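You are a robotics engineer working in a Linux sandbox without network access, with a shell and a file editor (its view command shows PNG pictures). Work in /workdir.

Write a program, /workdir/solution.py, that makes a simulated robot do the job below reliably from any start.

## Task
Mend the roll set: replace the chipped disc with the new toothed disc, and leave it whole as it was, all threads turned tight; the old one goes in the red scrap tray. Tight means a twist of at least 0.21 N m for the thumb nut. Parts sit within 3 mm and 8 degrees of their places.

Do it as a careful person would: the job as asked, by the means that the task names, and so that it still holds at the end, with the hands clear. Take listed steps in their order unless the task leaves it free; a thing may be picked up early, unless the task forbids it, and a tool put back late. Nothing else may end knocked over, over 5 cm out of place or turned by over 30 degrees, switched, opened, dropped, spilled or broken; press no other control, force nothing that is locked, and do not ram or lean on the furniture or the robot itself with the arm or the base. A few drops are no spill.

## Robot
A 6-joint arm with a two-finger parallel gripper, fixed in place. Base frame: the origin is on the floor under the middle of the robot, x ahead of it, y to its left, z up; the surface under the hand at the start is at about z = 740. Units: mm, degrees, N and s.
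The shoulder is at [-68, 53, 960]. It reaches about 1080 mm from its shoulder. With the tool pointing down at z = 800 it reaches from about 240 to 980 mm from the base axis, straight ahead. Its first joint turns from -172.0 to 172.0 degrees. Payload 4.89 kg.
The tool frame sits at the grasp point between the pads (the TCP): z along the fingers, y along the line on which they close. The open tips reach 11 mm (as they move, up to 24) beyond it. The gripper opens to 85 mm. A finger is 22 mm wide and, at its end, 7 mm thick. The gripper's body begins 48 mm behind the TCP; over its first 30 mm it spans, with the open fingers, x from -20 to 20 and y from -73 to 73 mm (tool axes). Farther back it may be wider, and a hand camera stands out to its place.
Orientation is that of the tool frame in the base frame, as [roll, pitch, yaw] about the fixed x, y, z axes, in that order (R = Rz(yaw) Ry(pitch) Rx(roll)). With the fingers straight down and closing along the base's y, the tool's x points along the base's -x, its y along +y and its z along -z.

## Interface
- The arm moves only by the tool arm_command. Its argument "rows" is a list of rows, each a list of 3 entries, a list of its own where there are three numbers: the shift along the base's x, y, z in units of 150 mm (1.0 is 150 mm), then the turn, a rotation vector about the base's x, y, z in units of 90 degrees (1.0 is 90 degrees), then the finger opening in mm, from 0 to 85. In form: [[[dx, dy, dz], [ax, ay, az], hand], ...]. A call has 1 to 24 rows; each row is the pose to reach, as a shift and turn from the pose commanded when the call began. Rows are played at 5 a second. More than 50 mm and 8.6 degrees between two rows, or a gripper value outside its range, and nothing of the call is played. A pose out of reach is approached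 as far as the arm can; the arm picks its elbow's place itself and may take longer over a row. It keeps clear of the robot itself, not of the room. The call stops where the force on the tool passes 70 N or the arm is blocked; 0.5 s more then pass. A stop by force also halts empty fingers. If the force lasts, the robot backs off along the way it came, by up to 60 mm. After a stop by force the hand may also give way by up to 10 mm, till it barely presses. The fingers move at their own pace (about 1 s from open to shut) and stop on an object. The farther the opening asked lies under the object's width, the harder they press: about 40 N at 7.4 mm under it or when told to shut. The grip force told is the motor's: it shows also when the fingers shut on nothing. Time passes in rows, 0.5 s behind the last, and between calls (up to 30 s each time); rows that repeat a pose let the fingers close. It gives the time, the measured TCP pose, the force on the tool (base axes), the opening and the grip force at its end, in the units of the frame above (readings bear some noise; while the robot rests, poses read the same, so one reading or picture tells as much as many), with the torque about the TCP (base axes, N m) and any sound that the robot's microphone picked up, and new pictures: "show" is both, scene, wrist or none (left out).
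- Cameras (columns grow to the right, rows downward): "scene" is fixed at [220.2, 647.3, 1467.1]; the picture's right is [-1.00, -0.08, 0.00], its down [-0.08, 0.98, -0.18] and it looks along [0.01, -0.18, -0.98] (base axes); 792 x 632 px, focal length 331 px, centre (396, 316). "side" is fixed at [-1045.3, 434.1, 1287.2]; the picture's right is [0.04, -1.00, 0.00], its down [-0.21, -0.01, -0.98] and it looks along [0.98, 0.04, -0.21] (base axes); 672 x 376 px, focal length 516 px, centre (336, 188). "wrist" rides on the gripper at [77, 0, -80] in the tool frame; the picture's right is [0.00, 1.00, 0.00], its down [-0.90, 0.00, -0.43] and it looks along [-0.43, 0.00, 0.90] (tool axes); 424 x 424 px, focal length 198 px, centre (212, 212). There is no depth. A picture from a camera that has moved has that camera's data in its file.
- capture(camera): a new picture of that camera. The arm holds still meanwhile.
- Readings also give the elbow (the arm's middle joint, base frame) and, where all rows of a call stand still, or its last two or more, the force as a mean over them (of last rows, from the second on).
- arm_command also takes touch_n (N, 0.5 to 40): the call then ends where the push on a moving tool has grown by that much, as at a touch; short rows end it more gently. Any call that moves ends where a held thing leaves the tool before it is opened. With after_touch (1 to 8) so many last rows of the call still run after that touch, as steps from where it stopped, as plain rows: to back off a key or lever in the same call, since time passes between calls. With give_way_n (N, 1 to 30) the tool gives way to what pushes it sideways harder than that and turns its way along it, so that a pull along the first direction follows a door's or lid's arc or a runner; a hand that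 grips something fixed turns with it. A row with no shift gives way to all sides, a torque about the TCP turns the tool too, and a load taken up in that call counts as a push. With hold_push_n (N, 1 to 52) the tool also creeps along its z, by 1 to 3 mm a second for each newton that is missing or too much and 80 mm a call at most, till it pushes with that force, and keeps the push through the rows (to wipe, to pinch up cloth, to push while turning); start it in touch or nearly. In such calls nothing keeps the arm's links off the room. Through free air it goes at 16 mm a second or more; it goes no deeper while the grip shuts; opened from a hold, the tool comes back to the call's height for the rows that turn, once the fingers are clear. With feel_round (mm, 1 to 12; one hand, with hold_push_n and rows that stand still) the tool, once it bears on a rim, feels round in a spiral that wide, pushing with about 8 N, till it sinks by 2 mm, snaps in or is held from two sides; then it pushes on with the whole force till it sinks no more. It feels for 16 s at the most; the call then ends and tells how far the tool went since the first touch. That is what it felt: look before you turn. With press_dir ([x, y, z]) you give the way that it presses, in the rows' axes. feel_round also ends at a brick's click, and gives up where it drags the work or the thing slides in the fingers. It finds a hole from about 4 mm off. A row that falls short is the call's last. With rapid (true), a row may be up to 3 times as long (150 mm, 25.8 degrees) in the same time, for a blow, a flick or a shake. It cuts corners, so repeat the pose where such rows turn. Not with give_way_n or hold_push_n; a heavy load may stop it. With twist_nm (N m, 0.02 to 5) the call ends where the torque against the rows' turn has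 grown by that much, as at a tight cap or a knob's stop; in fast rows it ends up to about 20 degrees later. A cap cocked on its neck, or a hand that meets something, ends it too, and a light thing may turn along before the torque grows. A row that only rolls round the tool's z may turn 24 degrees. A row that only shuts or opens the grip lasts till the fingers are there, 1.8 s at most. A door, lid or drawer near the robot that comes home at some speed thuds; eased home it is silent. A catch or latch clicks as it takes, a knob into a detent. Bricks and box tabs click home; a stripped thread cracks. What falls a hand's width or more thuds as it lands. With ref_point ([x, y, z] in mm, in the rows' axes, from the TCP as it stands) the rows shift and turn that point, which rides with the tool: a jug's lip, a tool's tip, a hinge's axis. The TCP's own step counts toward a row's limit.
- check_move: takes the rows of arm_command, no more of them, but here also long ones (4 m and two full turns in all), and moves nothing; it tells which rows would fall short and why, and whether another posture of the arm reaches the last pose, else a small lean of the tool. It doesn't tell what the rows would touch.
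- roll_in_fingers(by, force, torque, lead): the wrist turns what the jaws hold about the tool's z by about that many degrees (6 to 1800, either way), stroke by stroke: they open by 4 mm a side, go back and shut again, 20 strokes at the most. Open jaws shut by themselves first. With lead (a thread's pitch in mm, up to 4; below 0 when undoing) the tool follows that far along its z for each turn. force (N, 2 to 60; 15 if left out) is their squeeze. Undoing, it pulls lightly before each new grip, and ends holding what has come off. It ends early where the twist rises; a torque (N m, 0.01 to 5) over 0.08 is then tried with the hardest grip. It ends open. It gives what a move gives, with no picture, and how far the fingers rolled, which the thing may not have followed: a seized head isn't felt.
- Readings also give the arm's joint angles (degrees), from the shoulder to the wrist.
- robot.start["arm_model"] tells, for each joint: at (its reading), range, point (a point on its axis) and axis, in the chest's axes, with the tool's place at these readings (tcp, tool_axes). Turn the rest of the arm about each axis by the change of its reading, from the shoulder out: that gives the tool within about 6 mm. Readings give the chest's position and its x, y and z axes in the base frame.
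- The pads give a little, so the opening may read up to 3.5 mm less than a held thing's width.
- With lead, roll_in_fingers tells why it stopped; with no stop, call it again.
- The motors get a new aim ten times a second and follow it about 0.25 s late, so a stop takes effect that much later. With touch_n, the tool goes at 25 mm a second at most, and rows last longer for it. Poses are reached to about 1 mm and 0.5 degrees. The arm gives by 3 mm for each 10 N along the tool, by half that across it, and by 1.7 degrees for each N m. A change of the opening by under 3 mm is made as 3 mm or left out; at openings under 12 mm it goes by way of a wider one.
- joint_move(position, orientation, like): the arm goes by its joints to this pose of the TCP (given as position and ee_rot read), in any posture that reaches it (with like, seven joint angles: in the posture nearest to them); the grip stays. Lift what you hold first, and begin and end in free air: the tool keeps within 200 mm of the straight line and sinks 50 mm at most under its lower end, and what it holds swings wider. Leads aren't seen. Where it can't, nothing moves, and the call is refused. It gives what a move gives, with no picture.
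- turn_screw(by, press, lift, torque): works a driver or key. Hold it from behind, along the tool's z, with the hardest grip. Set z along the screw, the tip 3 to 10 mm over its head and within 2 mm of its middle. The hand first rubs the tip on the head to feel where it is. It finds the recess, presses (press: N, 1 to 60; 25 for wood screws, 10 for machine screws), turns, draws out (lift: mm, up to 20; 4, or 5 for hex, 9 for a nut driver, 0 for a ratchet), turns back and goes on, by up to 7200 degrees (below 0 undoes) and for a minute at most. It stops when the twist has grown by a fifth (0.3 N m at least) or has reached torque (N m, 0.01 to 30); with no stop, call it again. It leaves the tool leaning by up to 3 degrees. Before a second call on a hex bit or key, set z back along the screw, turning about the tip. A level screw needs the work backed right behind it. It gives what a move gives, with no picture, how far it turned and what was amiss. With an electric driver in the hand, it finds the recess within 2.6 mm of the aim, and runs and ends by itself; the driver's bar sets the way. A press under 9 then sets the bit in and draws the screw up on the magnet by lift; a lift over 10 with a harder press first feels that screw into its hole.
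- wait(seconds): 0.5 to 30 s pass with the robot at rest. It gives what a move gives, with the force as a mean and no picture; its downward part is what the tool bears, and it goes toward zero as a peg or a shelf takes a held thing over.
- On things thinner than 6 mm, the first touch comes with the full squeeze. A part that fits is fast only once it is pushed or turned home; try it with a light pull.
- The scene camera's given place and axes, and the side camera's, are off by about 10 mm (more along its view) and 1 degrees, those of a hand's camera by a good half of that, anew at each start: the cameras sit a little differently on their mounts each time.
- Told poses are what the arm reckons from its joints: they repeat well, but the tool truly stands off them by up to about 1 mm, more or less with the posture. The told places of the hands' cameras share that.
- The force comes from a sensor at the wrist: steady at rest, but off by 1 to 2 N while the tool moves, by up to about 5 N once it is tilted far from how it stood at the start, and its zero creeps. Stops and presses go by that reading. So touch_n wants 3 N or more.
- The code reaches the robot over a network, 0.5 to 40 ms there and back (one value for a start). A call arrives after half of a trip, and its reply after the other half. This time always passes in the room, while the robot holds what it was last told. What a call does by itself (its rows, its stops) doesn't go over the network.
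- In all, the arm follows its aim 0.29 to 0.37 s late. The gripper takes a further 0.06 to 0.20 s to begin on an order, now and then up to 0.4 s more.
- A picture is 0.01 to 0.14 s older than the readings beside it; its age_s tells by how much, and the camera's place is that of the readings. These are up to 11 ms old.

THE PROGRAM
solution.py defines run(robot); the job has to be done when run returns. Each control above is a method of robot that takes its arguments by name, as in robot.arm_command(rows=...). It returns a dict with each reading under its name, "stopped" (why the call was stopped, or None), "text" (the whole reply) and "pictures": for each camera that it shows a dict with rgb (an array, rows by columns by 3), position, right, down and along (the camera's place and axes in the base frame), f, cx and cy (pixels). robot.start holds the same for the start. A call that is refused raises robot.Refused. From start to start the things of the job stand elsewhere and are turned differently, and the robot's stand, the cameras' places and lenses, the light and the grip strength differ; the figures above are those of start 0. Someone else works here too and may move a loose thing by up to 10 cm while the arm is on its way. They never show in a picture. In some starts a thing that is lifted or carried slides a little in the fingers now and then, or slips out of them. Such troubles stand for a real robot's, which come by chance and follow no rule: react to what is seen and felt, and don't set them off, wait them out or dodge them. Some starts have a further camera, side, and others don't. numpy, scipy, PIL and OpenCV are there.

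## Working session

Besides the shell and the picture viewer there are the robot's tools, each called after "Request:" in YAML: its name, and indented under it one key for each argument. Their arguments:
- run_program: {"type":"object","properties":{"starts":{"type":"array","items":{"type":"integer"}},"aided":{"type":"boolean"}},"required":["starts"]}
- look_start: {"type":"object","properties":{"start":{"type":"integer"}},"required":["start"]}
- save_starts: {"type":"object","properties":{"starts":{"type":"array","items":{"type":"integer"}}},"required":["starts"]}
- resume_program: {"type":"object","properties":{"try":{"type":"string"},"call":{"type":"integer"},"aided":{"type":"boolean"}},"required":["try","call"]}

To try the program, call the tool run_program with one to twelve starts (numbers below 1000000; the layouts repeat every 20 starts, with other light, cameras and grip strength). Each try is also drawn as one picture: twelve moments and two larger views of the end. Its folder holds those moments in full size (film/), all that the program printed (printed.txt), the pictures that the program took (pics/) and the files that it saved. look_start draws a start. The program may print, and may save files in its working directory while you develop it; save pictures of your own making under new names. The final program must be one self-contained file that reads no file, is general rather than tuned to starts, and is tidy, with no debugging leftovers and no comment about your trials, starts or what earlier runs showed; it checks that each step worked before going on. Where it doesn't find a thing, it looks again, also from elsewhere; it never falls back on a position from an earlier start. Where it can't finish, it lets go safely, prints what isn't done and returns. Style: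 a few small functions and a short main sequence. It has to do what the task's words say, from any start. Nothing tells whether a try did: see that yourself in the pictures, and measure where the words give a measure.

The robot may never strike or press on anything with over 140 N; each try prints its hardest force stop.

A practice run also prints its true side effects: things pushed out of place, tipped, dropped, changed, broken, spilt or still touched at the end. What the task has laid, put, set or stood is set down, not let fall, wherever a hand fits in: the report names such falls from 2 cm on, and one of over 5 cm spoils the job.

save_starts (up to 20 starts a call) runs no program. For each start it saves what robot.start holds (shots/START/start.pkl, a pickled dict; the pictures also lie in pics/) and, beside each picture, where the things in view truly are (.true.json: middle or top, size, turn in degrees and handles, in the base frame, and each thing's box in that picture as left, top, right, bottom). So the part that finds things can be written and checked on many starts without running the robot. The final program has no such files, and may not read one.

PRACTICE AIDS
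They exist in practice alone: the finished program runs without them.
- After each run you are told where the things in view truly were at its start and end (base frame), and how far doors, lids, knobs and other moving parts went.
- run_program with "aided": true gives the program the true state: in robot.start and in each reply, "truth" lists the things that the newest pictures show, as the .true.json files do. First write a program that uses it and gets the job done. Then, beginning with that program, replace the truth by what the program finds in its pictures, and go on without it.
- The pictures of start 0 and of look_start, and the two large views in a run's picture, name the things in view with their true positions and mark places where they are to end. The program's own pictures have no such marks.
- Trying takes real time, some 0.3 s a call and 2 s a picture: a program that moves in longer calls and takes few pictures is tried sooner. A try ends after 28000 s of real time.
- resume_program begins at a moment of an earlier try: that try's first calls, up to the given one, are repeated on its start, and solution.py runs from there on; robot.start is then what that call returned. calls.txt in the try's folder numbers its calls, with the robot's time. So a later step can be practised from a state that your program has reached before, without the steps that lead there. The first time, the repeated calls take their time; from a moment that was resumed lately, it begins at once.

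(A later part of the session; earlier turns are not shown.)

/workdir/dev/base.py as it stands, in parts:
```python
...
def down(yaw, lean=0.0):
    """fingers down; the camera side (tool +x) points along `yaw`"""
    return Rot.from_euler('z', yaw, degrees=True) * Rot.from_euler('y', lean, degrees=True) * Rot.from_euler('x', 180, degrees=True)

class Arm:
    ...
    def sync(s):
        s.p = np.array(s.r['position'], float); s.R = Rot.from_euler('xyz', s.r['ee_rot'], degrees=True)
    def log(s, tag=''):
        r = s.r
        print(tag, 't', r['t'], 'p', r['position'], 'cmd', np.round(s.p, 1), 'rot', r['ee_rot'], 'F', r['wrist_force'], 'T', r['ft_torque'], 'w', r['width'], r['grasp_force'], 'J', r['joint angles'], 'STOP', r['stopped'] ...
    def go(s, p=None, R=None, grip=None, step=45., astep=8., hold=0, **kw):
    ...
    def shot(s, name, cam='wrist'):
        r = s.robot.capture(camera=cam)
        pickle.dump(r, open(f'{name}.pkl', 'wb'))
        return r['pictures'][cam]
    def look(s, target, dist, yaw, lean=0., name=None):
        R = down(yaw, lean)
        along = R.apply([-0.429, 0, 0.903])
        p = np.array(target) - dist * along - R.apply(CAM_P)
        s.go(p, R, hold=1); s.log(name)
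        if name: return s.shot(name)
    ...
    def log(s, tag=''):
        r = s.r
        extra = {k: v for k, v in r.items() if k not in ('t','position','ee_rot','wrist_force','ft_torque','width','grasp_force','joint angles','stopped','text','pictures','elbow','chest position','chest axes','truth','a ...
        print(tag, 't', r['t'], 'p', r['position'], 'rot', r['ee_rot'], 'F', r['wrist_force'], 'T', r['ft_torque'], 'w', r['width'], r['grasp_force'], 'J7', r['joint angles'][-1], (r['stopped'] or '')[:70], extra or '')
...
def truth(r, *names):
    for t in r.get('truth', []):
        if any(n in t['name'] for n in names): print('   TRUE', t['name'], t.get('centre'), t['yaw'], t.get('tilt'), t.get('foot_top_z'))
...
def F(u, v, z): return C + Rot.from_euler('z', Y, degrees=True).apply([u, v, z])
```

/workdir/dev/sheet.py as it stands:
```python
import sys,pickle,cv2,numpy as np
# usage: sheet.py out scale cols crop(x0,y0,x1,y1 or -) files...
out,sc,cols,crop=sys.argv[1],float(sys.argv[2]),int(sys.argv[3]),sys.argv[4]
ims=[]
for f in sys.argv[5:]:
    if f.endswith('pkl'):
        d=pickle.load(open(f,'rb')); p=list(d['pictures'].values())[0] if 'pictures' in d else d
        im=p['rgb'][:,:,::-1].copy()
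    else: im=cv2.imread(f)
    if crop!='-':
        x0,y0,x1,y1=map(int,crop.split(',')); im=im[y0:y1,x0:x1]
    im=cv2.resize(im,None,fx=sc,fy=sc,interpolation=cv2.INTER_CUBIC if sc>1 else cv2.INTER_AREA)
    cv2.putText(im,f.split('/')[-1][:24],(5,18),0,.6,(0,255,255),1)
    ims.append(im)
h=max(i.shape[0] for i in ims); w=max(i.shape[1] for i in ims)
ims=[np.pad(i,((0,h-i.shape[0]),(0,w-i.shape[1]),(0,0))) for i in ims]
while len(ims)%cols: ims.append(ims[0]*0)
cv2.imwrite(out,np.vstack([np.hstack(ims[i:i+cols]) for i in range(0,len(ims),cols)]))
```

View /workdir/v/b.jpg

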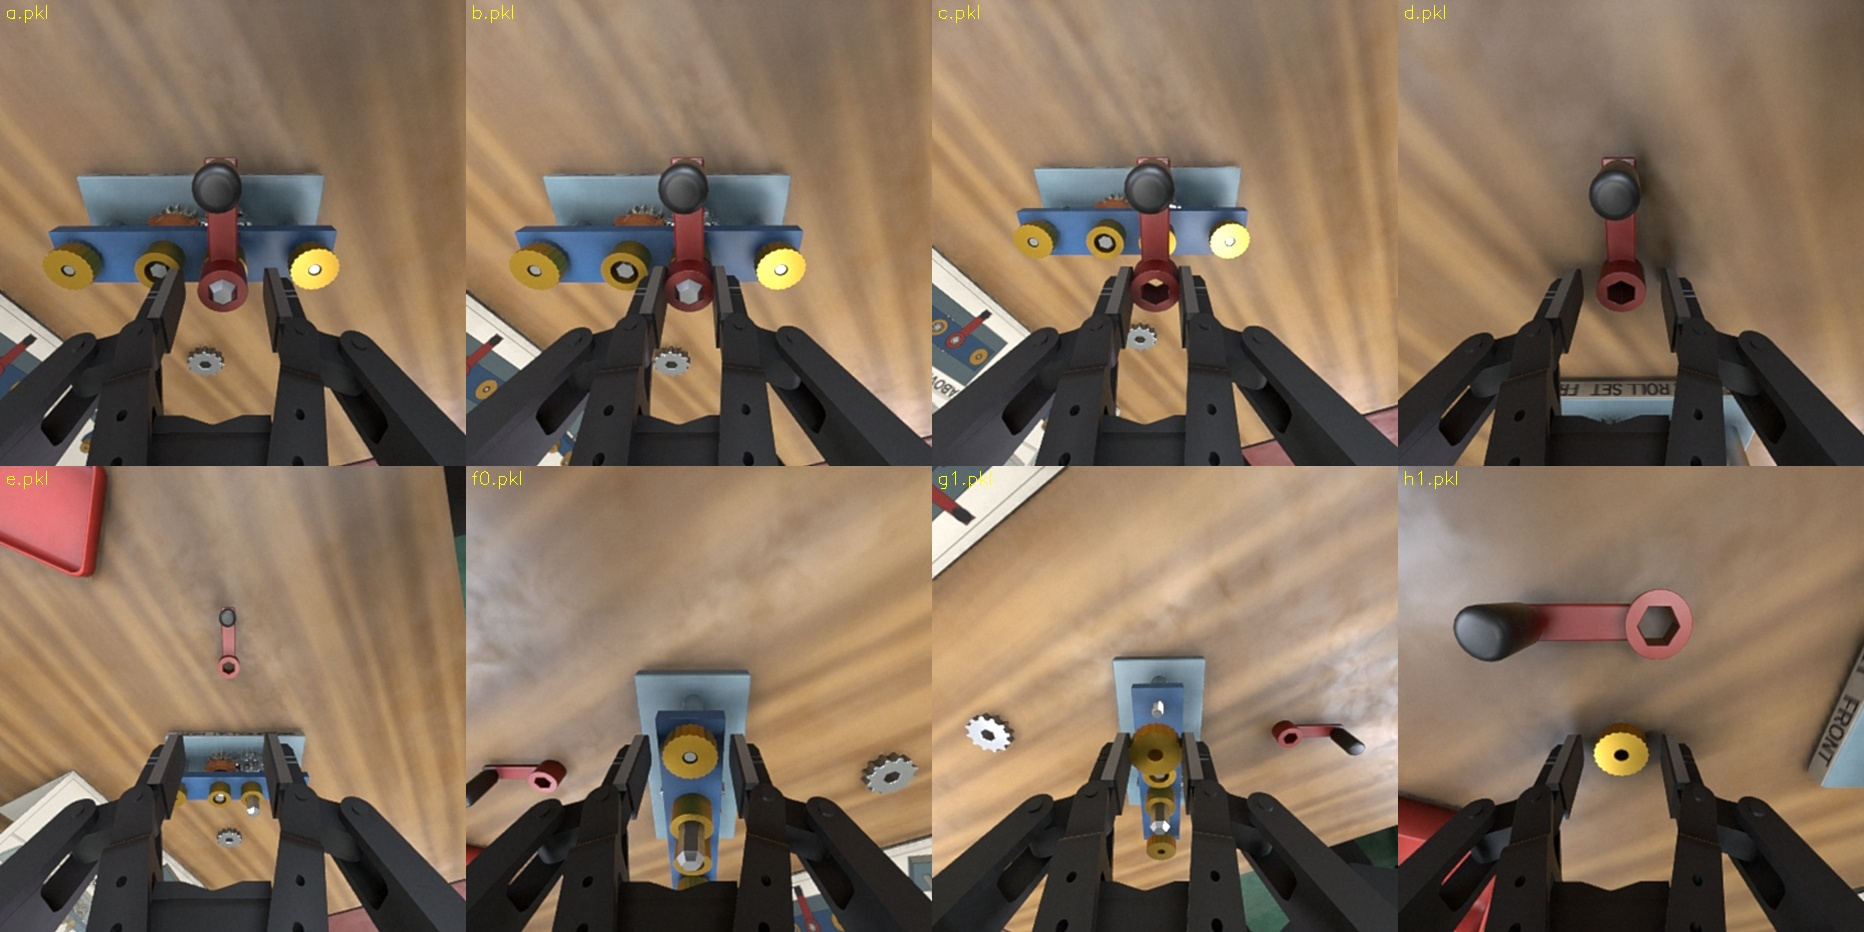

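```bash
cd /workdir; cat >> dev/base.py <<'EOF'
def spin(a, deg, dz=0., step=24., **kw):
    """roll about the vertical by deg (may exceed 180)"""
    n = int(np.ceil(abs(deg) / step))
    rows = [[[0, 0, dz * (i + 1) / n / 150], [0, 0, deg * (i + 1) / n / 90], a.grip] for i in range(n)]
    a.r = a.robot.arm_command(rows=rows, **kw)
    if a.r['stopped']: a.sync()
    else:
        a.p = a.p + [0, 0, dz]; a.R = Rot.from_euler('z', deg, degrees=True) * a.R
    return a.r
EOF
cat > dev/e4.py <<'EOF'
def run(robot):
    a = Arm(robot)
    a.p = F(-76, 0, 809+23.7); a.R = down(180+Y)
    a.go(grip=40); a.log()
    for i in range(8):
        j = a.r['joint angles'][-1]
        spin(a, j - 160); a.log('back')
        a.go(grip=20); a.log('grip')
        spin(a, 320, 1.11); a.log('turn')
        a.go(a.p + [0, 0, 1.5], hold=2); a.log('pull')
        truth(robot.capture(camera='wrist'), 'nut', 'frame')
        a.go(a.p - [0, 0, 1.5], grip=40); a.log('open')
    a.go(grip=20); a.go(a.p + [0, 0, 20], step=3); a.log('lift')
EOF
cat dev/base.py dev/e4.py > solution.py
```

```text
(no output)
```

Request:
resume_program:
  try: "004_start2"
  call: 23
  aided: true

```text
start 2: the program ran to its end; ended at 120 s after 51 calls; force stops 0; side effects: rolls nut0 is still touched; picture: runs/005_start2/film.png
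truly, at the start (base frame, mm): roll frame middle [357.0, 520.0, 792.0], turned 14.0 degrees; drive gear middle [338.0, 516.0, 761.0], turned 14.0 degrees; drive gear middle [377.0, 525.0, 761.0], turned 24.0 degrees; toothed disc middle [338.0, 516.0, 771.0], turned 14.0 degrees; spacing collar middle [338.0, 516.0, 781.0], turned 14.0 degrees; toothed disc middle [322.0, 716.0, 745.0], turned 43.0 degrees; toothed disc middle [338.0, 516.0, 791.0], turned 14.0 degrees; bearing plate middle [357.0, 520.0, 810.0], turned 14.0 degrees; hand crank middle [344.0, 489.0, 842.0], turned 14.0 degrees; thumb nut middle [284.0, 502.0, 814.0], turned 14.0 degrees; thumb nut middle [431.0, 538.0, 814.0], turned 14.0 degrees; chipped disc middle [377.0, 525.0, 781.0], turned 24.0 degrees; red scrap tray top [617.0, 263.0, 744.0], turned -10.0 degrees
truly, at the end (base frame, mm): roll frame middle [357.0, 520.0, 792.0], turned 14.0 degrees; drive gear middle [338.0, 516.0, 761.0], turned 14.0 degrees; drive gear middle [377.0, 525.0, 761.0], turned 24.0 degrees; toothed disc middle [338.0, 516.0, 771.0], turned 14.0 degrees; spacing collar middle [338.0, 516.0, 781.0], turned 14.0 degrees; toothed disc middle [322.0, 716.0, 745.0], turned 43.0 degrees; toothed disc middle [338.0, 516.0, 791.0], turned 14.0 degrees; bearing plate middle [357.0, 520.0, 810.0], turned 14.0 degrees; hand crank middle [406.0, 354.0, 760.0], turned 14.0 degrees; thumb nut middle [283.0, 502.0, 841.0], turned 52.0 degrees; thumb nut middle [431.0, 538.0, 814.0], turned 14.0 degrees; chipped disc middle [377.0, 525.0, 781.0], turned 24.0 degrees; red scrap tray top [617.0, 263.0, 744.0], turned -10.0 degrees; leaflet middle [533.0, 829.0, 873.0], turned -48.0 degrees; scrap tray middle [617.0,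 263.0, 752.0], turned -10.0 degrees
 [0.3, 0.1, -0.2] T [0.0, 0.05, 0.0] w 40.3 0.0 J7 160.2  {"joints allow a turn about the tool's z of": [10.0, -330.0]}
grip t 99.8 p [284.0, 502.4, 839.7] rot [-179.9, 0.3, 72.1] F [0.1, -0.2, 0.2] T [0.04, 0.02, -0.01] w 29.9 36.1 J7 159.8  {'mean force': [0.18, -0.14, -0.02], "joints allow a turn about the tool's z of": [10.0, -330.0]}
turn t 103.2 p [284.0, 501.9, 840.4] rot [-179.8, 0.2, 32.1] F [-0.2, 0.4, -0.1] T [-0.04, 0.02, -0.02] w 29.9 36.2 J7 -160.4  {"joints allow a turn about the tool's z of": [330.0, -10.0]}
pull t 104.4 p [283.8, 501.9, 841.8] rot [-179.7, 0.2, 32.0] F [0.1, 0.1, -1.1] T [-0.01, 0.03, -0.02] w 29.9 35.6 J7 -160.3  {'mean force': [0.05, 0.07, -0.88], "joints allow a turn about the tool's z of": [330.0, -10.0]}
   TRUE roll frame [357.0, 520.0, 792.0] 14.0 0 [740.0, 844.0]
   TRUE thumb nut [284.0, 502.0, 823.0] 94.0 0 [816.0, 830.0]
   TRUE thumb nut [431.0, 538.0, 814.0] 14.0 0 [807.0, 821.0]
open t 105.9 p [283.9, 501.6, 841.2] rot [-179.7, 0.2, 32.0] F [0.1, 0.2, -0.7] T [-0.02, 0.03, -0.01] w 40.0 0.0 J7 -160.3  {"joints allow a turn about the tool's z of": [330.0, -10.0]}
back t 109.4 p [283.8, 501.7, 840.3] rot [-179.8, 0.3, 71.4] F [0.2, -0.2, -0.1] T [0.03, 0.03, 0.01] w 40.0 0.1 J7 160.4  {"joints allow a turn about the tool's z of": [10.0, -330.0]}
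grip t 110.6 p [283.8, 501.7, 840.4] rot [-179.8, 0.3, 71.4] F [0.0, 0.0, -0.2] T [0.01, 0.01, 0.01] w 29.6 36.1 J7 160.4  {'mean force': [-0.03, 0.01, -0.23], "joints allow a turn about the tool's z of": [10.0, -330.0]}
turn t 114.1 p [284.1, 502.3, 841.1] rot [-179.8, 0.1, 31.6] F [0.4, -0.1, -0.5] T [0.02, 0.05, 0.01] w 29.6 36.8 J7 -159.8  {"joints allow a turn about the tool's z of": [330.0, -10.0]}
pull t 115.3 p [284.1, 502.3, 843.3] rot [-179.8, 0.1, 31.5] F [0.3, -0.4, -0.8] T [0.07, 0.06, 0.01] w 29.6 36.1 J7 -159.7  {'mean force': [0.29, -0.15, -1.04], "joints allow a turn about the tool's z of": [330.0, -10.0]}
   TRUE roll frame [357.0, 520.0, 792.0] 14.0 0 [740.0, 844.0]
   TRUE thumb nut [284.0, 503.0, 824.0] 54.0 0 [817.0, 831.0]
   TRUE thumb nut [431.0, 538.0, 814.0] 14.0 0 [807.0, 821.0]
open t 116.8 p [283.9, 502.4, 842.1] rot [-179.8, 0.1, 31.5] F [0.3, 0.1, -0.1] T [0.0, 0.06, 0.01] w 39.5 0.0 J7 -159.7  {"joints allow a turn about the tool's z of": [330.0, -10.0]}
lift t 120.1 p [283.9, 502.0, 862.0] rot [-179.8, 0.1, 31.5] F [0.2, -0.3, -1.4] T [0.07, 0.02, 0.0] w 29.6 36.9 J7 -159.7  {"joints allow a turn about the tool's z of": [330.0, -10.0]}
```

```bash
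cd /workdir; R=$(ls -d runs/* | tail -1); echo $R; cut -c1-260 $R/printed.txt | sed 's/{.*joints allow[^}]*}//' | grep -v 431.0
```

```text
runs/005_start2
 t 30.6 p [284.3, 502.1, 832.8] rot [180.0, 0.3, -166.5] F [0.1, 0.1, 0.1] T [-0.01, 0.01, 0.01] w 40.3 0.0 J7 38.5  
back t 32.5 p [284.5, 502.0, 832.7] rot [-179.7, 0.1, 72.1] F [-0.1, 0.6, 0.0] T [-0.06, -0.02, 0.0] w 40.3 0.0 J7 159.6  
grip t 33.9 p [283.9, 502.2, 832.9] rot [-179.7, 0.1, 72.1] F [-3.0, 0.7, 0.8] T [0.01, -0.13, 0.01] w 29.9 35.6 J7 159.6  
turn t 37.4 p [283.7, 502.3, 834.0] rot [180.0, 0.3, 32.1] F [0.5, 0.3, 0.1] T [0.0, 0.05, -0.06] w 29.9 35.6 J7 -160.2  
pull t 38.7 p [283.7, 502.3, 834.0] rot [180.0, 0.3, 32.1] F [0.7, 0.4, -3.0] T [-0.03, 0.07, -0.02] w 29.9 36.1 J7 -160.3  
   TRUE roll frame [357.0, 520.0, 792.0] 14.0 0 [740.0, 844.0]
   TRUE thumb nut [284.0, 502.0, 815.0] -26.0 0 [808.0, 822.0]
open t 40.2 p [283.7, 502.3, 834.0] rot [180.0, 0.3, 32.1] F [0.2, 0.1, -0.4] T [-0.01, 0.01, 0.0] w 40.0 0.0 J7 -160.3  
back t 43.6 p [283.9, 501.4, 833.9] rot [-179.8, 0.2, 71.8] F [-0.3, 0.0, -0.1] T [0.01, -0.03, -0.02] w 40.0 0.0 J7 160.0  
grip t 45.1 p [283.8, 501.5, 834.0] rot [-179.8, 0.2, 71.8] F [-0.8, 0.8, 0.1] T [-0.02, 0.01, 0.0] w 29.6 36.0 J7 160.0  
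turn t 48.5 p [283.7, 501.9, 835.2] rot [-179.8, 0.3, 32.2] F [-2.3, 0.4, 0.6] T [-0.02, 0.09, -0.03] w 29.6 35.5 J7 -160.4  
pull t 49.8 p [283.7, 502.0, 835.2] rot [180.0, 0.4, 32.3] F [-2.6, 1.4, -1.8] T [-0.06, 0.06, 0.0] w 29.6 35.7 J7 -160.5  
   TRUE roll frame [357.0, 520.0, 792.0] 14.0 0 [740.0, 844.0]
   TRUE thumb nut [284.0, 502.0, 816.0] -67.0 0 [809.0, 823.0]
open t 51.2 p [284.5, 502.0, 835.2] rot [-180.0, 0.4, 31.8] F [0.0, 0.4, -0.3] T [-0.05, 0.01, 0.0] w 40.3 0.0 J7 -160.1  
back t 54.7 p [284.2, 502.0, 835.2] rot [179.9, 0.2, 71.7] F [0.0, 0.1, -0.2] T [0.0, -0.01, -0.01] w 40.3 0.1 J7 160.2  
grip t 55.9 p [283.8, 502.0, 835.3] rot [180.0, 0.2, 71.6] F [-1.6, 1.0, 0.3] T [-0.02, 0.07, -0.05] w 29.1 36.8 J7 160.3  
turn t 59.4 p [283.7, 502.2, 836.1] rot [-180.0, 0.2, 31.8] F [0.5, 0.1, 0.1] T [0.01, 0.01, -0.04] w 29.1 36.5 J7 -159.9  
pull t 60.6 p [283.7, 502.2, 836.1] rot [180.0, 0.3, 31.7] F [0.4, 0.4, -2.8] T [-0.03, 0.01, -0.02] w 29.1 36.7 J7 -159.9  
   TRUE roll frame [357.0, 520.0, 792.0] 14.0 0 [740.0, 844.0]
   TRUE thumb nut [284.0, 502.0, 817.0] -107.0 0 [810.0, 824.0]
open t 62.1 p [283.7, 502.2, 836.1] rot [180.0, 0.3, 31.7] F [0.3, 0.2, -0.2] T [-0.01, 0.02, 0.01] w 40.3 0.0 J7 -159.9  
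back t 65.5 p [283.8, 502.1, 836.0] rot [-179.8, 0.1, 71.8] F [-0.1, 0.3, -0.1] T [-0.06, -0.03, -0.02] w 40.3 0.1 J7 160.0  
grip t 67.0 p [283.8, 502.1, 836.1] rot [-179.8, 0.1, 71.8] F [0.7, 0.1, -0.1] T [-0.06, 0.04, -0.01] w 29.9 36.0 J7 160.0  
turn t 70.4 p [283.9, 502.1, 837.4] rot [-179.9, 0.2, 32.0] F [0.2, 0.1, -0.1] T [0.0, -0.01, -0.03] w 29.9 35.9 J7 -160.2  
pull t 71.7 p [283.9, 502.1, 837.5] rot [-179.9, 0.2, 32.0] F [0.4, 0.3, -3.1] T [-0.02, 0.0, 0.0] w 29.9 36.3 J7 -160.2  
   TRUE roll frame [357.0, 520.0, 792.0] 14.0 0 [740.0, 844.0]
   TRUE thumb nut [284.0, 502.0, 818.0] -146.0 0 [811.0, 825.0]
open t 73.2 p [283.9, 502.1, 837.4] rot [-179.9, 0.2, 32.0] F [0.0, 0.3, -0.4] T [-0.05, -0.01, -0.02] w 40.0 0.0 J7 -160.2  
back t 76.6 p [284.0, 502.0, 837.0] rot [-179.8, 0.1, 71.4] F [0.0, 0.2, -0.5] T [-0.02, 0.02, -0.01] w 40.0 0.1 J7 160.4  
grip t 77.8 p [284.0, 502.0, 837.1] rot [-179.8, 0.1, 71.9] F [0.3, 0.0, -0.2] T [-0.01, 0.03, -0.02] w 29.6 36.0 J7 159.9  
turn t 81.3 p [283.9, 502.1, 838.3] rot [-179.9, 0.3, 31.6] F [0.3, 0.0, -0.1] T [-0.01, -0.02, -0.05] w 29.6 36.6 J7 -159.9  
pull t 82.5 p [283.9, 502.0, 838.3] rot [-179.9, 0.3, 31.6] F [-0.1, 0.0, -3.0] T [0.02, -0.07, -0.01] w 29.6 36.1 J7 -159.8  
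   TRUE roll frame [357.0, 520.0, 792.0] 14.0 0 [740.0, 844.0]
   TRUE thumb nut [284.0, 502.0, 820.0] 173.0 0 [813.0, 827.0]
open t 84.0 p [283.9, 502.0, 838.3] rot [-179.9, 0.3, 31.6] F [0.0, 0.2, -0.1] T [-0.03, 0.0, -0.01] w 40.8 0.0 J7 -159.8  
back t 87.5 p [283.8, 502.0, 838.3] rot [180.0, 0.2, 71.7] F [0.1, 0.3, -0.3] T [-0.06, 0.0, -0.01] w 40.8 0.1 J7 160.2  
grip t 88.7 p [283.9, 502.0, 838.4] rot [180.0, 0.2, 71.7] F [0.0, 0.5, -0.2] T [-0.08, -0.02, -0.03] w 29.1 36.7 J7 160.2  
turn t 92.1 p [284.0, 502.4, 839.6] rot [-179.9, 0.3, 31.8] F [0.1, 0.1, 0.0] T [-0.01, -0.02, -0.03] w 29.1 36.2 J7 -160.0  
pull t 93.4 p [284.0, 502.4, 839.6] rot [-179.9, 0.3, 31.8] F [0.6, 0.2, -2.9] T [-0.01, 0.05, 0.0] w 29.1 36.6 J7 -160.0  
   TRUE roll frame [357.0, 520.0, 792.0] 14.0 0 [740.0, 844.0]
   TRUE thumb nut [284.0, 502.0, 821.0] 134.0 0 [814.0, 828.0]
open t 94.9 p [284.0, 502.4, 839.6] rot [-179.9, 0.3, 31.7] F [0.1, 0.0, -0.5] T [0.0, 0.02, 0.0] w 40.3 0.1 J7 -160.0  
back t 98.3 p [284.0, 502.4, 839.7] rot [-179.9, 0.3, 71.7] F [0.3, 0.1, -0.2] T [0.0, 0.05, 0.0] w 40.3 0.0 J7 160.2  
grip t 99.8 p [284.0, 502.4, 839.7] rot [-179.9, 0.3, 72.1] F [0.1, -0.2, 0.2] T [0.04, 0.02, -0.01] w 29.9 36.1 J7 159.8  
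turn t 103.2 p [284.0, 501.9, 840.4] rot [-179.8, 0.2, 32.1] F [-0.2, 0.4, -0.1] T [-0.04, 0.02, -0.02] w 29.9 36.2 J7 -160.4  
pull t 104.4 p [283.8, 501.9, 841.8] rot [-179.7, 0.2, 32.0] F [0.1, 0.1, -1.1] T [-0.01, 0.03, -0.02] w 29.9 35.6 J7 -160.3  
   TRUE roll frame [357.0, 520.0, 792.0] 14.0 0 [740.0, 844.0]
   TRUE thumb nut [284.0, 502.0, 823.0] 94.0 0 [816.0, 830.0]
open t 105.9 p [283.9, 501.6, 841.2] rot [-179.7, 0.2, 32.0] F [0.1, 0.2, -0.7] T [-0.02, 0.03, -0.01] w 40.0 0.0 J7 -160.3  
back t 109.4 p [283.8, 501.7, 840.3] rot [-179.8, 0.3, 71.4] F [0.2, -0.2, -0.1] T [0.03, 0.03, 0.01] w 40.0 0.1 J7 160.4  
grip t 110.6 p [283.8, 501.7, 840.4] rot [-179.8, 0.3, 71.4] F [0.0, 0.0, -0.2] T [0.01, 0.01, 0.01] w 29.6 36.1 J7 160.4  
turn t 114.1 p [284.1, 502.3, 841.1] rot [-179.8, 0.1, 31.6] F [0.4, -0.1, -0.5] T [0.02, 0.05, 0.01] w 29.6 36.8 J7 -159.8  
pull t 115.3 p [284.1, 502.3, 843.3] rot [-179.8, 0.1, 31.5] F [0.3, -0.4, -0.8] T [0.07, 0.06, 0.01] w 29.6 36.1 J7 -159.7  
   TRUE roll frame [357.0, 520.0, 792.0] 14.0 0 [740.0, 844.0]
   TRUE thumb nut [284.0, 503.0, 824.0] 54.0 0 [817.0, 831.0]
open t 116.8 p [283.9, 502.4, 842.1] rot [-179.8, 0.1, 31.5] F [0.3, 0.1, -0.1] T [0.0, 0.06, 0.01] w 39.5 0.0 J7 -159.7  
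lift t 120.1 p [283.9, 502.0, 862.0] rot [-179.8, 0.1, 31.5] F [0.2, -0.3, -1.4] T [0.07, 0.02, 0.0] w 29.6 36.9 J7 -159.7  
```

```bash
cd /workdir; tail -3 runs/005_start2/calls.txt; cat > dev/e5.py <<'EOF'
def park(a, x, y, z, R, w, name):
    a.go([a.p[0], a.p[1], 930]); a.go([x, y, 930], R); a.go([x, y, z + 8]);
    a.go([x, y, z - 5], step=2, touch_n=4); a.log('set ' + name)
    a.go(grip=w); a.shot(name + '_set'); a.go([x, y, 930])
def take(a, p, R, w, size, name):
    a.go([p[0], p[1], 930], R, w); a.go(p + [0, 0, 25]); a.go(p, step=5, touch_n=5); a.log('down ' + name); a.shot(name + '_down')
    a.go(grip=size - 10); a.log('grip')
    a.go([p[0], p[1], 885], step=8, touch_n=12); a.log('lift'); a.shot(name + '_held')
def run(robot):
    a = Arm(robot); a.grip = 20
    R0 = down(180 + Y)
    spin(a, -200)
    park(a, 470, 300, 767, R0, 45, 'nut0')
    a.go(F(76, 0, 930), R0, 40); a.go(F(76, 0, 809 + 23.7))
    for i in range(7):
        spin(a, a.r['joint angles'][-1] - 160)
        a.go(grip=20); spin(a, 320, 1.11)
        if i < 6: a.go(grip=40)
    a.go(a.p + [0, 0, 20], step=3, touch_n=6); a.log('lift'); spin(a, -180)
    park(a, 470, 380, 765, R0, 45, 'nut1')
    take(a, F(0, 0, 798.5 + 22.5), R0, 55, 40, 'plate')
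    park(a, 170, 480, 764, down(135), 55, 'plate')
    a.go(F(0, 0, 930), R0, 85); a.look(F(0, 0, 800), 200, 180 + Y, 0, 'open1'); a.look(F(0, 0, 800), 200, 270 + Y, 0, 'open2')
    take(a, F(-20, 0, 787.5 + 21.4), R0, 60, 47, 'discA')
    park(a, 150, 640, 763, R0, 60, 'discA')
    take(a, F(20, 0, 787.5 + 23.8), R0, 42, 28, 'collar')
    park(a, 220, 620, 765, R0, 42, 'collar')
    take(a, F(20, 0, 777.5 + 21.4), down(190 + Y), 60, 47, 'old')
    park(a, 617, 263, 767, down(260), 60, 'old')
    a.go(F(0, 0, 930), R0, 85); a.look(F(0, 0, 800), 200, 180 + Y, 0, 'open3'); a.look(F(0, 0, 800), 200, 270 + Y, 0, 'open4')
    a.look(F(0, 0, 800), 200, 270 + Y, 40, 'open5'); a.look(F(0, 0, 800), 250, 180 + Y, 0)
    a.look([220, 620, 750], 250, 180 + Y, 0, 'p1'); a.look([220, 620, 750], 140, 180 + Y, 0, 'p2')
    a.look([170, 480, 750], 250, 180 + Y, 0); a.look([170, 480, 750], 170, 225, 0, 'p3')
    a.go([170, 480, 930])
EOF
cat dev/base.py dev/e5.py > solution.py
```

```text
72 116.8 s arm_command
73 118.0 s arm_command
74 120.1 s arm_command
```

Request:
resume_program:
  try: "005_start2"
  call: 74
  aided: true

```text
start 2: the program ran to its end; ended at 318 s after 123 calls; force stops 0; side effects: none; picture: runs/006_start2/film.png
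truly, at the start (base frame, mm): roll frame middle [357.0, 520.0, 792.0], turned 14.0 degrees; drive gear middle [338.0, 516.0, 761.0], turned 14.0 degrees; drive gear middle [377.0, 525.0, 761.0], turned 24.0 degrees; toothed disc middle [338.0, 516.0, 771.0], turned 14.0 degrees; spacing collar middle [338.0, 516.0, 781.0], turned 14.0 degrees; toothed disc middle [322.0, 716.0, 745.0], turned 43.0 degrees; toothed disc middle [338.0, 516.0, 791.0], turned 14.0 degrees; bearing plate middle [357.0, 520.0, 810.0], turned 14.0 degrees; hand crank middle [344.0, 489.0, 842.0], turned 14.0 degrees; thumb nut middle [284.0, 502.0, 814.0], turned 14.0 degrees; thumb nut middle [431.0, 538.0, 814.0], turned 14.0 degrees; chipped disc middle [377.0, 525.0, 781.0], turned 24.0 degrees; red scrap tray top [617.0, 263.0, 744.0], turned -10.0 degrees
truly, at the end (base frame, mm): roll frame middle [357.0, 520.0, 792.0], turned 14.0 degrees; drive gear middle [338.0, 516.0, 761.0], turned 14.0 degrees; drive gear middle [377.0, 525.0, 761.0], turned 24.0 degrees; toothed disc middle [338.0, 516.0, 771.0], turned 14.0 degrees; spacing collar middle [377.0, 525.0, 771.0], turned 24.0 degrees; spacing collar middle [338.0, 516.0, 781.0], turned 14.0 degrees; toothed disc middle [322.0, 716.0, 745.0], turned 43.0 degrees; toothed disc middle [149.0, 640.0, 745.0], turned 14.0 degrees; spacing collar middle [220.0, 620.0, 745.0], turned 24.0 degrees; bearing plate middle [170.0, 479.0, 753.0], turned -45.0 degrees; hand crank middle [406.0, 354.0, 760.0], turned 14.0 degrees; thumb nut middle [470.0, 300.0, 747.0], turned -147.0 degrees; thumb nut middle [469.0, 380.0, 747.0], turned -94.0 degrees; chipped disc middle [617.0, 264.0, 749.0], turned 80.0 degrees; red scrap tray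 top [617.0, 263.0, 744.0], turned -10.0 degrees
wn old t 281.6 p [377.3, 525.0, 799.2] rot [-179.9, 0.1, -156.3] F [0.1, -0.1, 0.3] T [0.05, 0.0, 0.01] w 60.1 0.0 J7 22.5  {"joints allow a turn about the tool's z of": [150.0, -190.0]}
grip t 283.0 p [377.3, 525.0, 799.4] rot [-179.9, 0.1, -156.3] F [0.3, 0.4, 0.5] T [-0.03, 0.01, 0.01] w 48.1 41.6 J7 22.6  {'mean force': [0.25, 0.17, 0.53], "joints allow a turn about the tool's z of": [150.0, -190.0]}
lift t 287.1 p [376.8, 525.4, 884.9] rot [-179.9, 0.1, -156.3] F [0.0, 0.1, -2.0] T [0.01, -0.01, 0.0] w 48.1 41.9 J7 22.6  {"joints allow a turn about the tool's z of": [150.0, -190.0]}
set old t 293.6 p [617.6, 263.9, 767.7] rot [179.9, 0.1, -100.0] F [1.1, 0.3, 0.3] T [-0.01, 0.08, 0.02] w 48.1 41.3 J7 -67.3 stopped in row 7: the force on the tool changed by as much as was aske {"joints allow a turn about the tool's z of": [240.0, -100.0], 'stopped in row 7': "the force on the tool changed by as much as was asked; the commanded pose now lies on the row's line, as far along as the tool got"}
open3 t 301.3 p [348.7, 517.6, 900.2] rot [179.9, 0.1, -166.1] F [0.6, -0.1, 0.1] T [0.02, 0.09, -0.01] w 85.3 0.0 J7 33.9  {"joints allow a turn about the tool's z of": [140.0, -210.0]}
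open4 t 304.6 p [359.2, 511.6, 900.3] rot [-179.9, 0.1, -76.1] F [0.3, 0.4, -0.7] T [-0.03, 0.04, 0.0] w 85.3 0.0 J7 -57.3  {"joints allow a turn about the tool's z of": [230.0, -110.0]}
open5 t 306.4 p [374.0, 449.9, 870.7] rot [180.0, 40.0, -76.1] F [-0.2, 0.2, 0.2] T [-0.06, -0.05, -0.06] w 85.3 0.1 J7 -77.5  {"joints allow a turn about the tool's z of": [250.0, -90.0]}
None t 309.9 p [327.1, 511.7, 945.0] rot [-179.8, 0.0, -166.2] F [1.0, -0.3, -0.5] T [0.06, 0.14, 0.0] w 85.3 0.1 J7 35.3  {"joints allow a turn about the tool's z of": [140.0, -210.0]}
p1 t 311.6 p [190.0, 612.7, 895.0] rot [-179.8, 0.0, -166.2] F [1.0, -0.3, -0.3] T [0.08, 0.13, 0.01] w 85.3 0.0 J7 51.9  {"joints allow a turn about the tool's z of": [120.0, -220.0]}
p2 t 313.0 p [236.4, 623.8, 795.8] rot [-179.9, 0.0, -166.2] F [0.2, 0.0, 0.4] T [0.03, 0.0, 0.02] w 85.3 0.0 J7 48.5  {"joints allow a turn about the tool's z of": [120.0, -220.0]}
None t 314.9 p [140.2, 472.0, 895.4] rot [-179.9, 0.0, -166.2] F [0.6, 0.5, -0.6] T [-0.09, 0.09, -0.02] w 85.3 0.1 J7 50.3  {"joints allow a turn about the tool's z of": [120.0, -220.0]}
p3 t 316.5 p [172.6, 482.4, 822.7] rot [-179.9, -0.3, -134.9] F [-0.1, 0.1, -0.2] T [-0.01, -0.03, 0.0] w 85.3 0.0 J7 16.0  {"joints allow a turn about the tool's z of": [150.0, -190.0]}
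```

```bash
cd /workdir; R=$(ls -d runs/* | tail -1); echo $R; cut -c1-160 $R/printed.txt | sed 's/{.*//' ; tail -1 $R/calls.txt; python3 dev/sheet.py v/b.jpg 2 4 106,150,318,362 $R/{plate_held,plate_set,discA_down,discA_held,collar_down,collar_held,old_down,old_held}.pkl; python3 dev/sheet.py v/a.jpg 3 3 106,106,318,318 $R/{open1,open2,open4,open5,p2,p3}.pkl
```

```text
runs/006_start2
set nut0 t 128.8 p [470.4, 300.3, 767.4] rot [180.0, -0.1, -166.3] F [0.3, 0.3, -0.1] T [-0.04, 0.02, 0.01] w 29.1 37.1 J7 7.2 stopped in row 6: the force on th
lift t 201.3 p [430.8, 538.0, 860.8] rot [179.9, 0.2, 23.8] F [0.3, 0.5, -1.2] T [-0.03, 0.04, 0.01] w 29.1 36.4 J7 -160.2  
set nut1 t 209.3 p [469.8, 379.9, 765.5] rot [179.9, 0.2, -166.0] F [0.7, 0.4, 0.2] T [0.0, 0.07, 0.0] w 29.1 36.1 J7 14.9 stopped in row 7: the force on the to
down plate t 216.3 p [357.4, 519.2, 820.7] rot [180.0, -0.2, -166.0] F [0.6, 0.1, 0.2] T [0.0, 0.1, 0.0] w 55.1 0.0 J7 33.2  
grip t 217.8 p [357.4, 519.3, 820.8] rot [180.0, -0.2, -166.1] F [0.5, 0.1, 0.2] T [0.01, 0.04, -0.04] w 40.0 38.9 J7 33.3  
lift t 221.0 p [357.0, 519.5, 885.0] rot [180.0, -0.2, -166.0] F [0.0, 0.1, -3.5] T [0.0, 0.02, -0.01] w 40.0 38.8 J7 33.3  
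set plate t 227.4 p [170.3, 479.3, 763.8] rot [-179.9, -0.1, 135.3] F [0.4, 0.0, -2.5] T [0.03, 0.06, 0.03] w 40.0 38.5 J7 105.9 stopped in row 7: the force on 
open1 t 233.4 p [348.7, 518.7, 900.4] rot [180.0, 0.2, -166.5] F [0.2, 0.2, 0.2] T [-0.04, 0.04, 0.02] w 85.3 0.1 J7 34.4  
open2 t 236.7 p [359.6, 511.5, 900.4] rot [179.8, 0.2, -76.3] F [0.2, 0.1, -0.3] T [-0.02, 0.05, -0.02] w 85.3 0.0 J7 -57.2  
down discA t 242.6 p [338.0, 515.3, 808.9] rot [-179.9, 0.2, -166.4] F [0.7, 0.4, 0.1] T [-0.03, 0.11, 0.02] w 60.3 0.1 J7 34.9  
grip t 244.1 p [338.2, 516.1, 809.0] rot [-179.8, 0.2, -166.4] F [0.9, -1.4, 0.1] T [-0.08, 0.02, 0.01] w 48.1 41.0 J7 35.0  
lift t 247.7 p [337.7, 515.4, 885.3] rot [-179.9, 0.2, -166.4] F [0.3, 0.3, -1.7] T [0.0, 0.04, -0.01] w 48.1 41.4 J7 35.0  
set discA t 253.9 p [149.7, 640.3, 763.3] rot [-179.9, 0.2, -166.4] F [0.3, 0.2, 0.2] T [-0.03, 0.04, -0.01] w 48.1 41.5 J7 56.6 stopped in row 7: the force on 
down collar t 261.5 p [376.8, 525.1, 811.0] rot [179.9, -0.2, -166.4] F [0.7, 0.0, 0.2] T [0.01, 0.09, 0.0] w 42.1 0.1 J7 32.6  
grip t 262.9 p [376.8, 525.0, 811.2] rot [179.9, -0.2, -166.4] F [0.6, -0.5, 0.1] T [-0.03, 0.06, 0.0] w 28.1 36.1 J7 32.6  
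lift t 266.6 p [376.7, 524.6, 884.8] rot [179.9, -0.2, -166.4] F [0.2, -0.1, -1.2] T [0.05, 0.04, 0.02] w 28.1 36.4 J7 32.6  
set collar t 274.1 p [219.9, 619.8, 765.2] rot [179.9, -0.2, -166.4] F [0.4, 0.4, 0.7] T [-0.07, 0.06, -0.01] w 28.1 36.6 J7 49.8 stopped in row 7: the force on
down old t 281.6 p [377.3, 525.0, 799.2] rot [-179.9, 0.1, -156.3] F [0.1, -0.1, 0.3] T [0.05, 0.0, 0.01] w 60.1 0.0 J7 22.5  
grip t 283.0 p [377.3, 525.0, 799.4] rot [-179.9, 0.1, -156.3] F [0.3, 0.4, 0.5] T [-0.03, 0.01, 0.01] w 48.1 41.6 J7 22.6  
lift t 287.1 p [376.8, 525.4, 884.9] rot [-179.9, 0.1, -156.3] F [0.0, 0.1, -2.0] T [0.01, -0.01, 0.0] w 48.1 41.9 J7 22.6  
set old t 293.6 p [617.6, 263.9, 767.7] rot [179.9, 0.1, -100.0] F [1.1, 0.3, 0.3] T [-0.01, 0.08, 0.02] w 48.1 41.3 J7 -67.3 stopped in row 7: the force on the
open3 t 301.3 p [348.7, 517.6, 900.2] rot [179.9, 0.1, -166.1] F [0.6, -0.1, 0.1] T [0.02, 0.09, -0.01] w 85.3 0.0 J7 33.9  
open4 t 304.6 p [359.2, 511.6, 900.3] rot [-179.9, 0.1, -76.1] F [0.3, 0.4, -0.7] T [-0.03, 0.04, 0.0] w 85.3 0.0 J7 -57.3  
open5 t 306.4 p [374.0, 449.9, 870.7] rot [180.0, 40.0, -76.1] F [-0.2, 0.2, 0.2] T [-0.06, -0.05, -0.06] w 85.3 0.1 J7 -77.5  
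None t 309.9 p [327.1, 511.7, 945.0] rot [-179.8, 0.0, -166.2] F [1.0, -0.3, -0.5] T [0.06, 0.14, 0.0] w 85.3 0.1 J7 35.3  
p1 t 311.6 p [190.0, 612.7, 895.0] rot [-179.8, 0.0, -166.2] F [1.0, -0.3, -0.3] T [0.08, 0.13, 0.01] w 85.3 0.0 J7 51.9  
p2 t 313.0 p [236.4, 623.8, 795.8] rot [-179.9, 0.0, -166.2] F [0.2, 0.0, 0.4] T [0.03, 0.0, 0.02] w 85.3 0.0 J7 48.5  
None t 314.9 p [140.2, 472.0, 895.4] rot [-179.9, 0.0, -166.2] F [0.6, 0.5, -0.6] T [-0.09, 0.09, -0.02] w 85.3 0.1 J7 50.3  
p3 t 316.5 p [172.6, 482.4, 822.7] rot [-179.9, -0.3, -134.9] F [-0.1, 0.1, -0.2] T [-0.01, -0.03, 0.0] w 85.3 0.0 J7 16.0  
197 317.8 s arm_command
```

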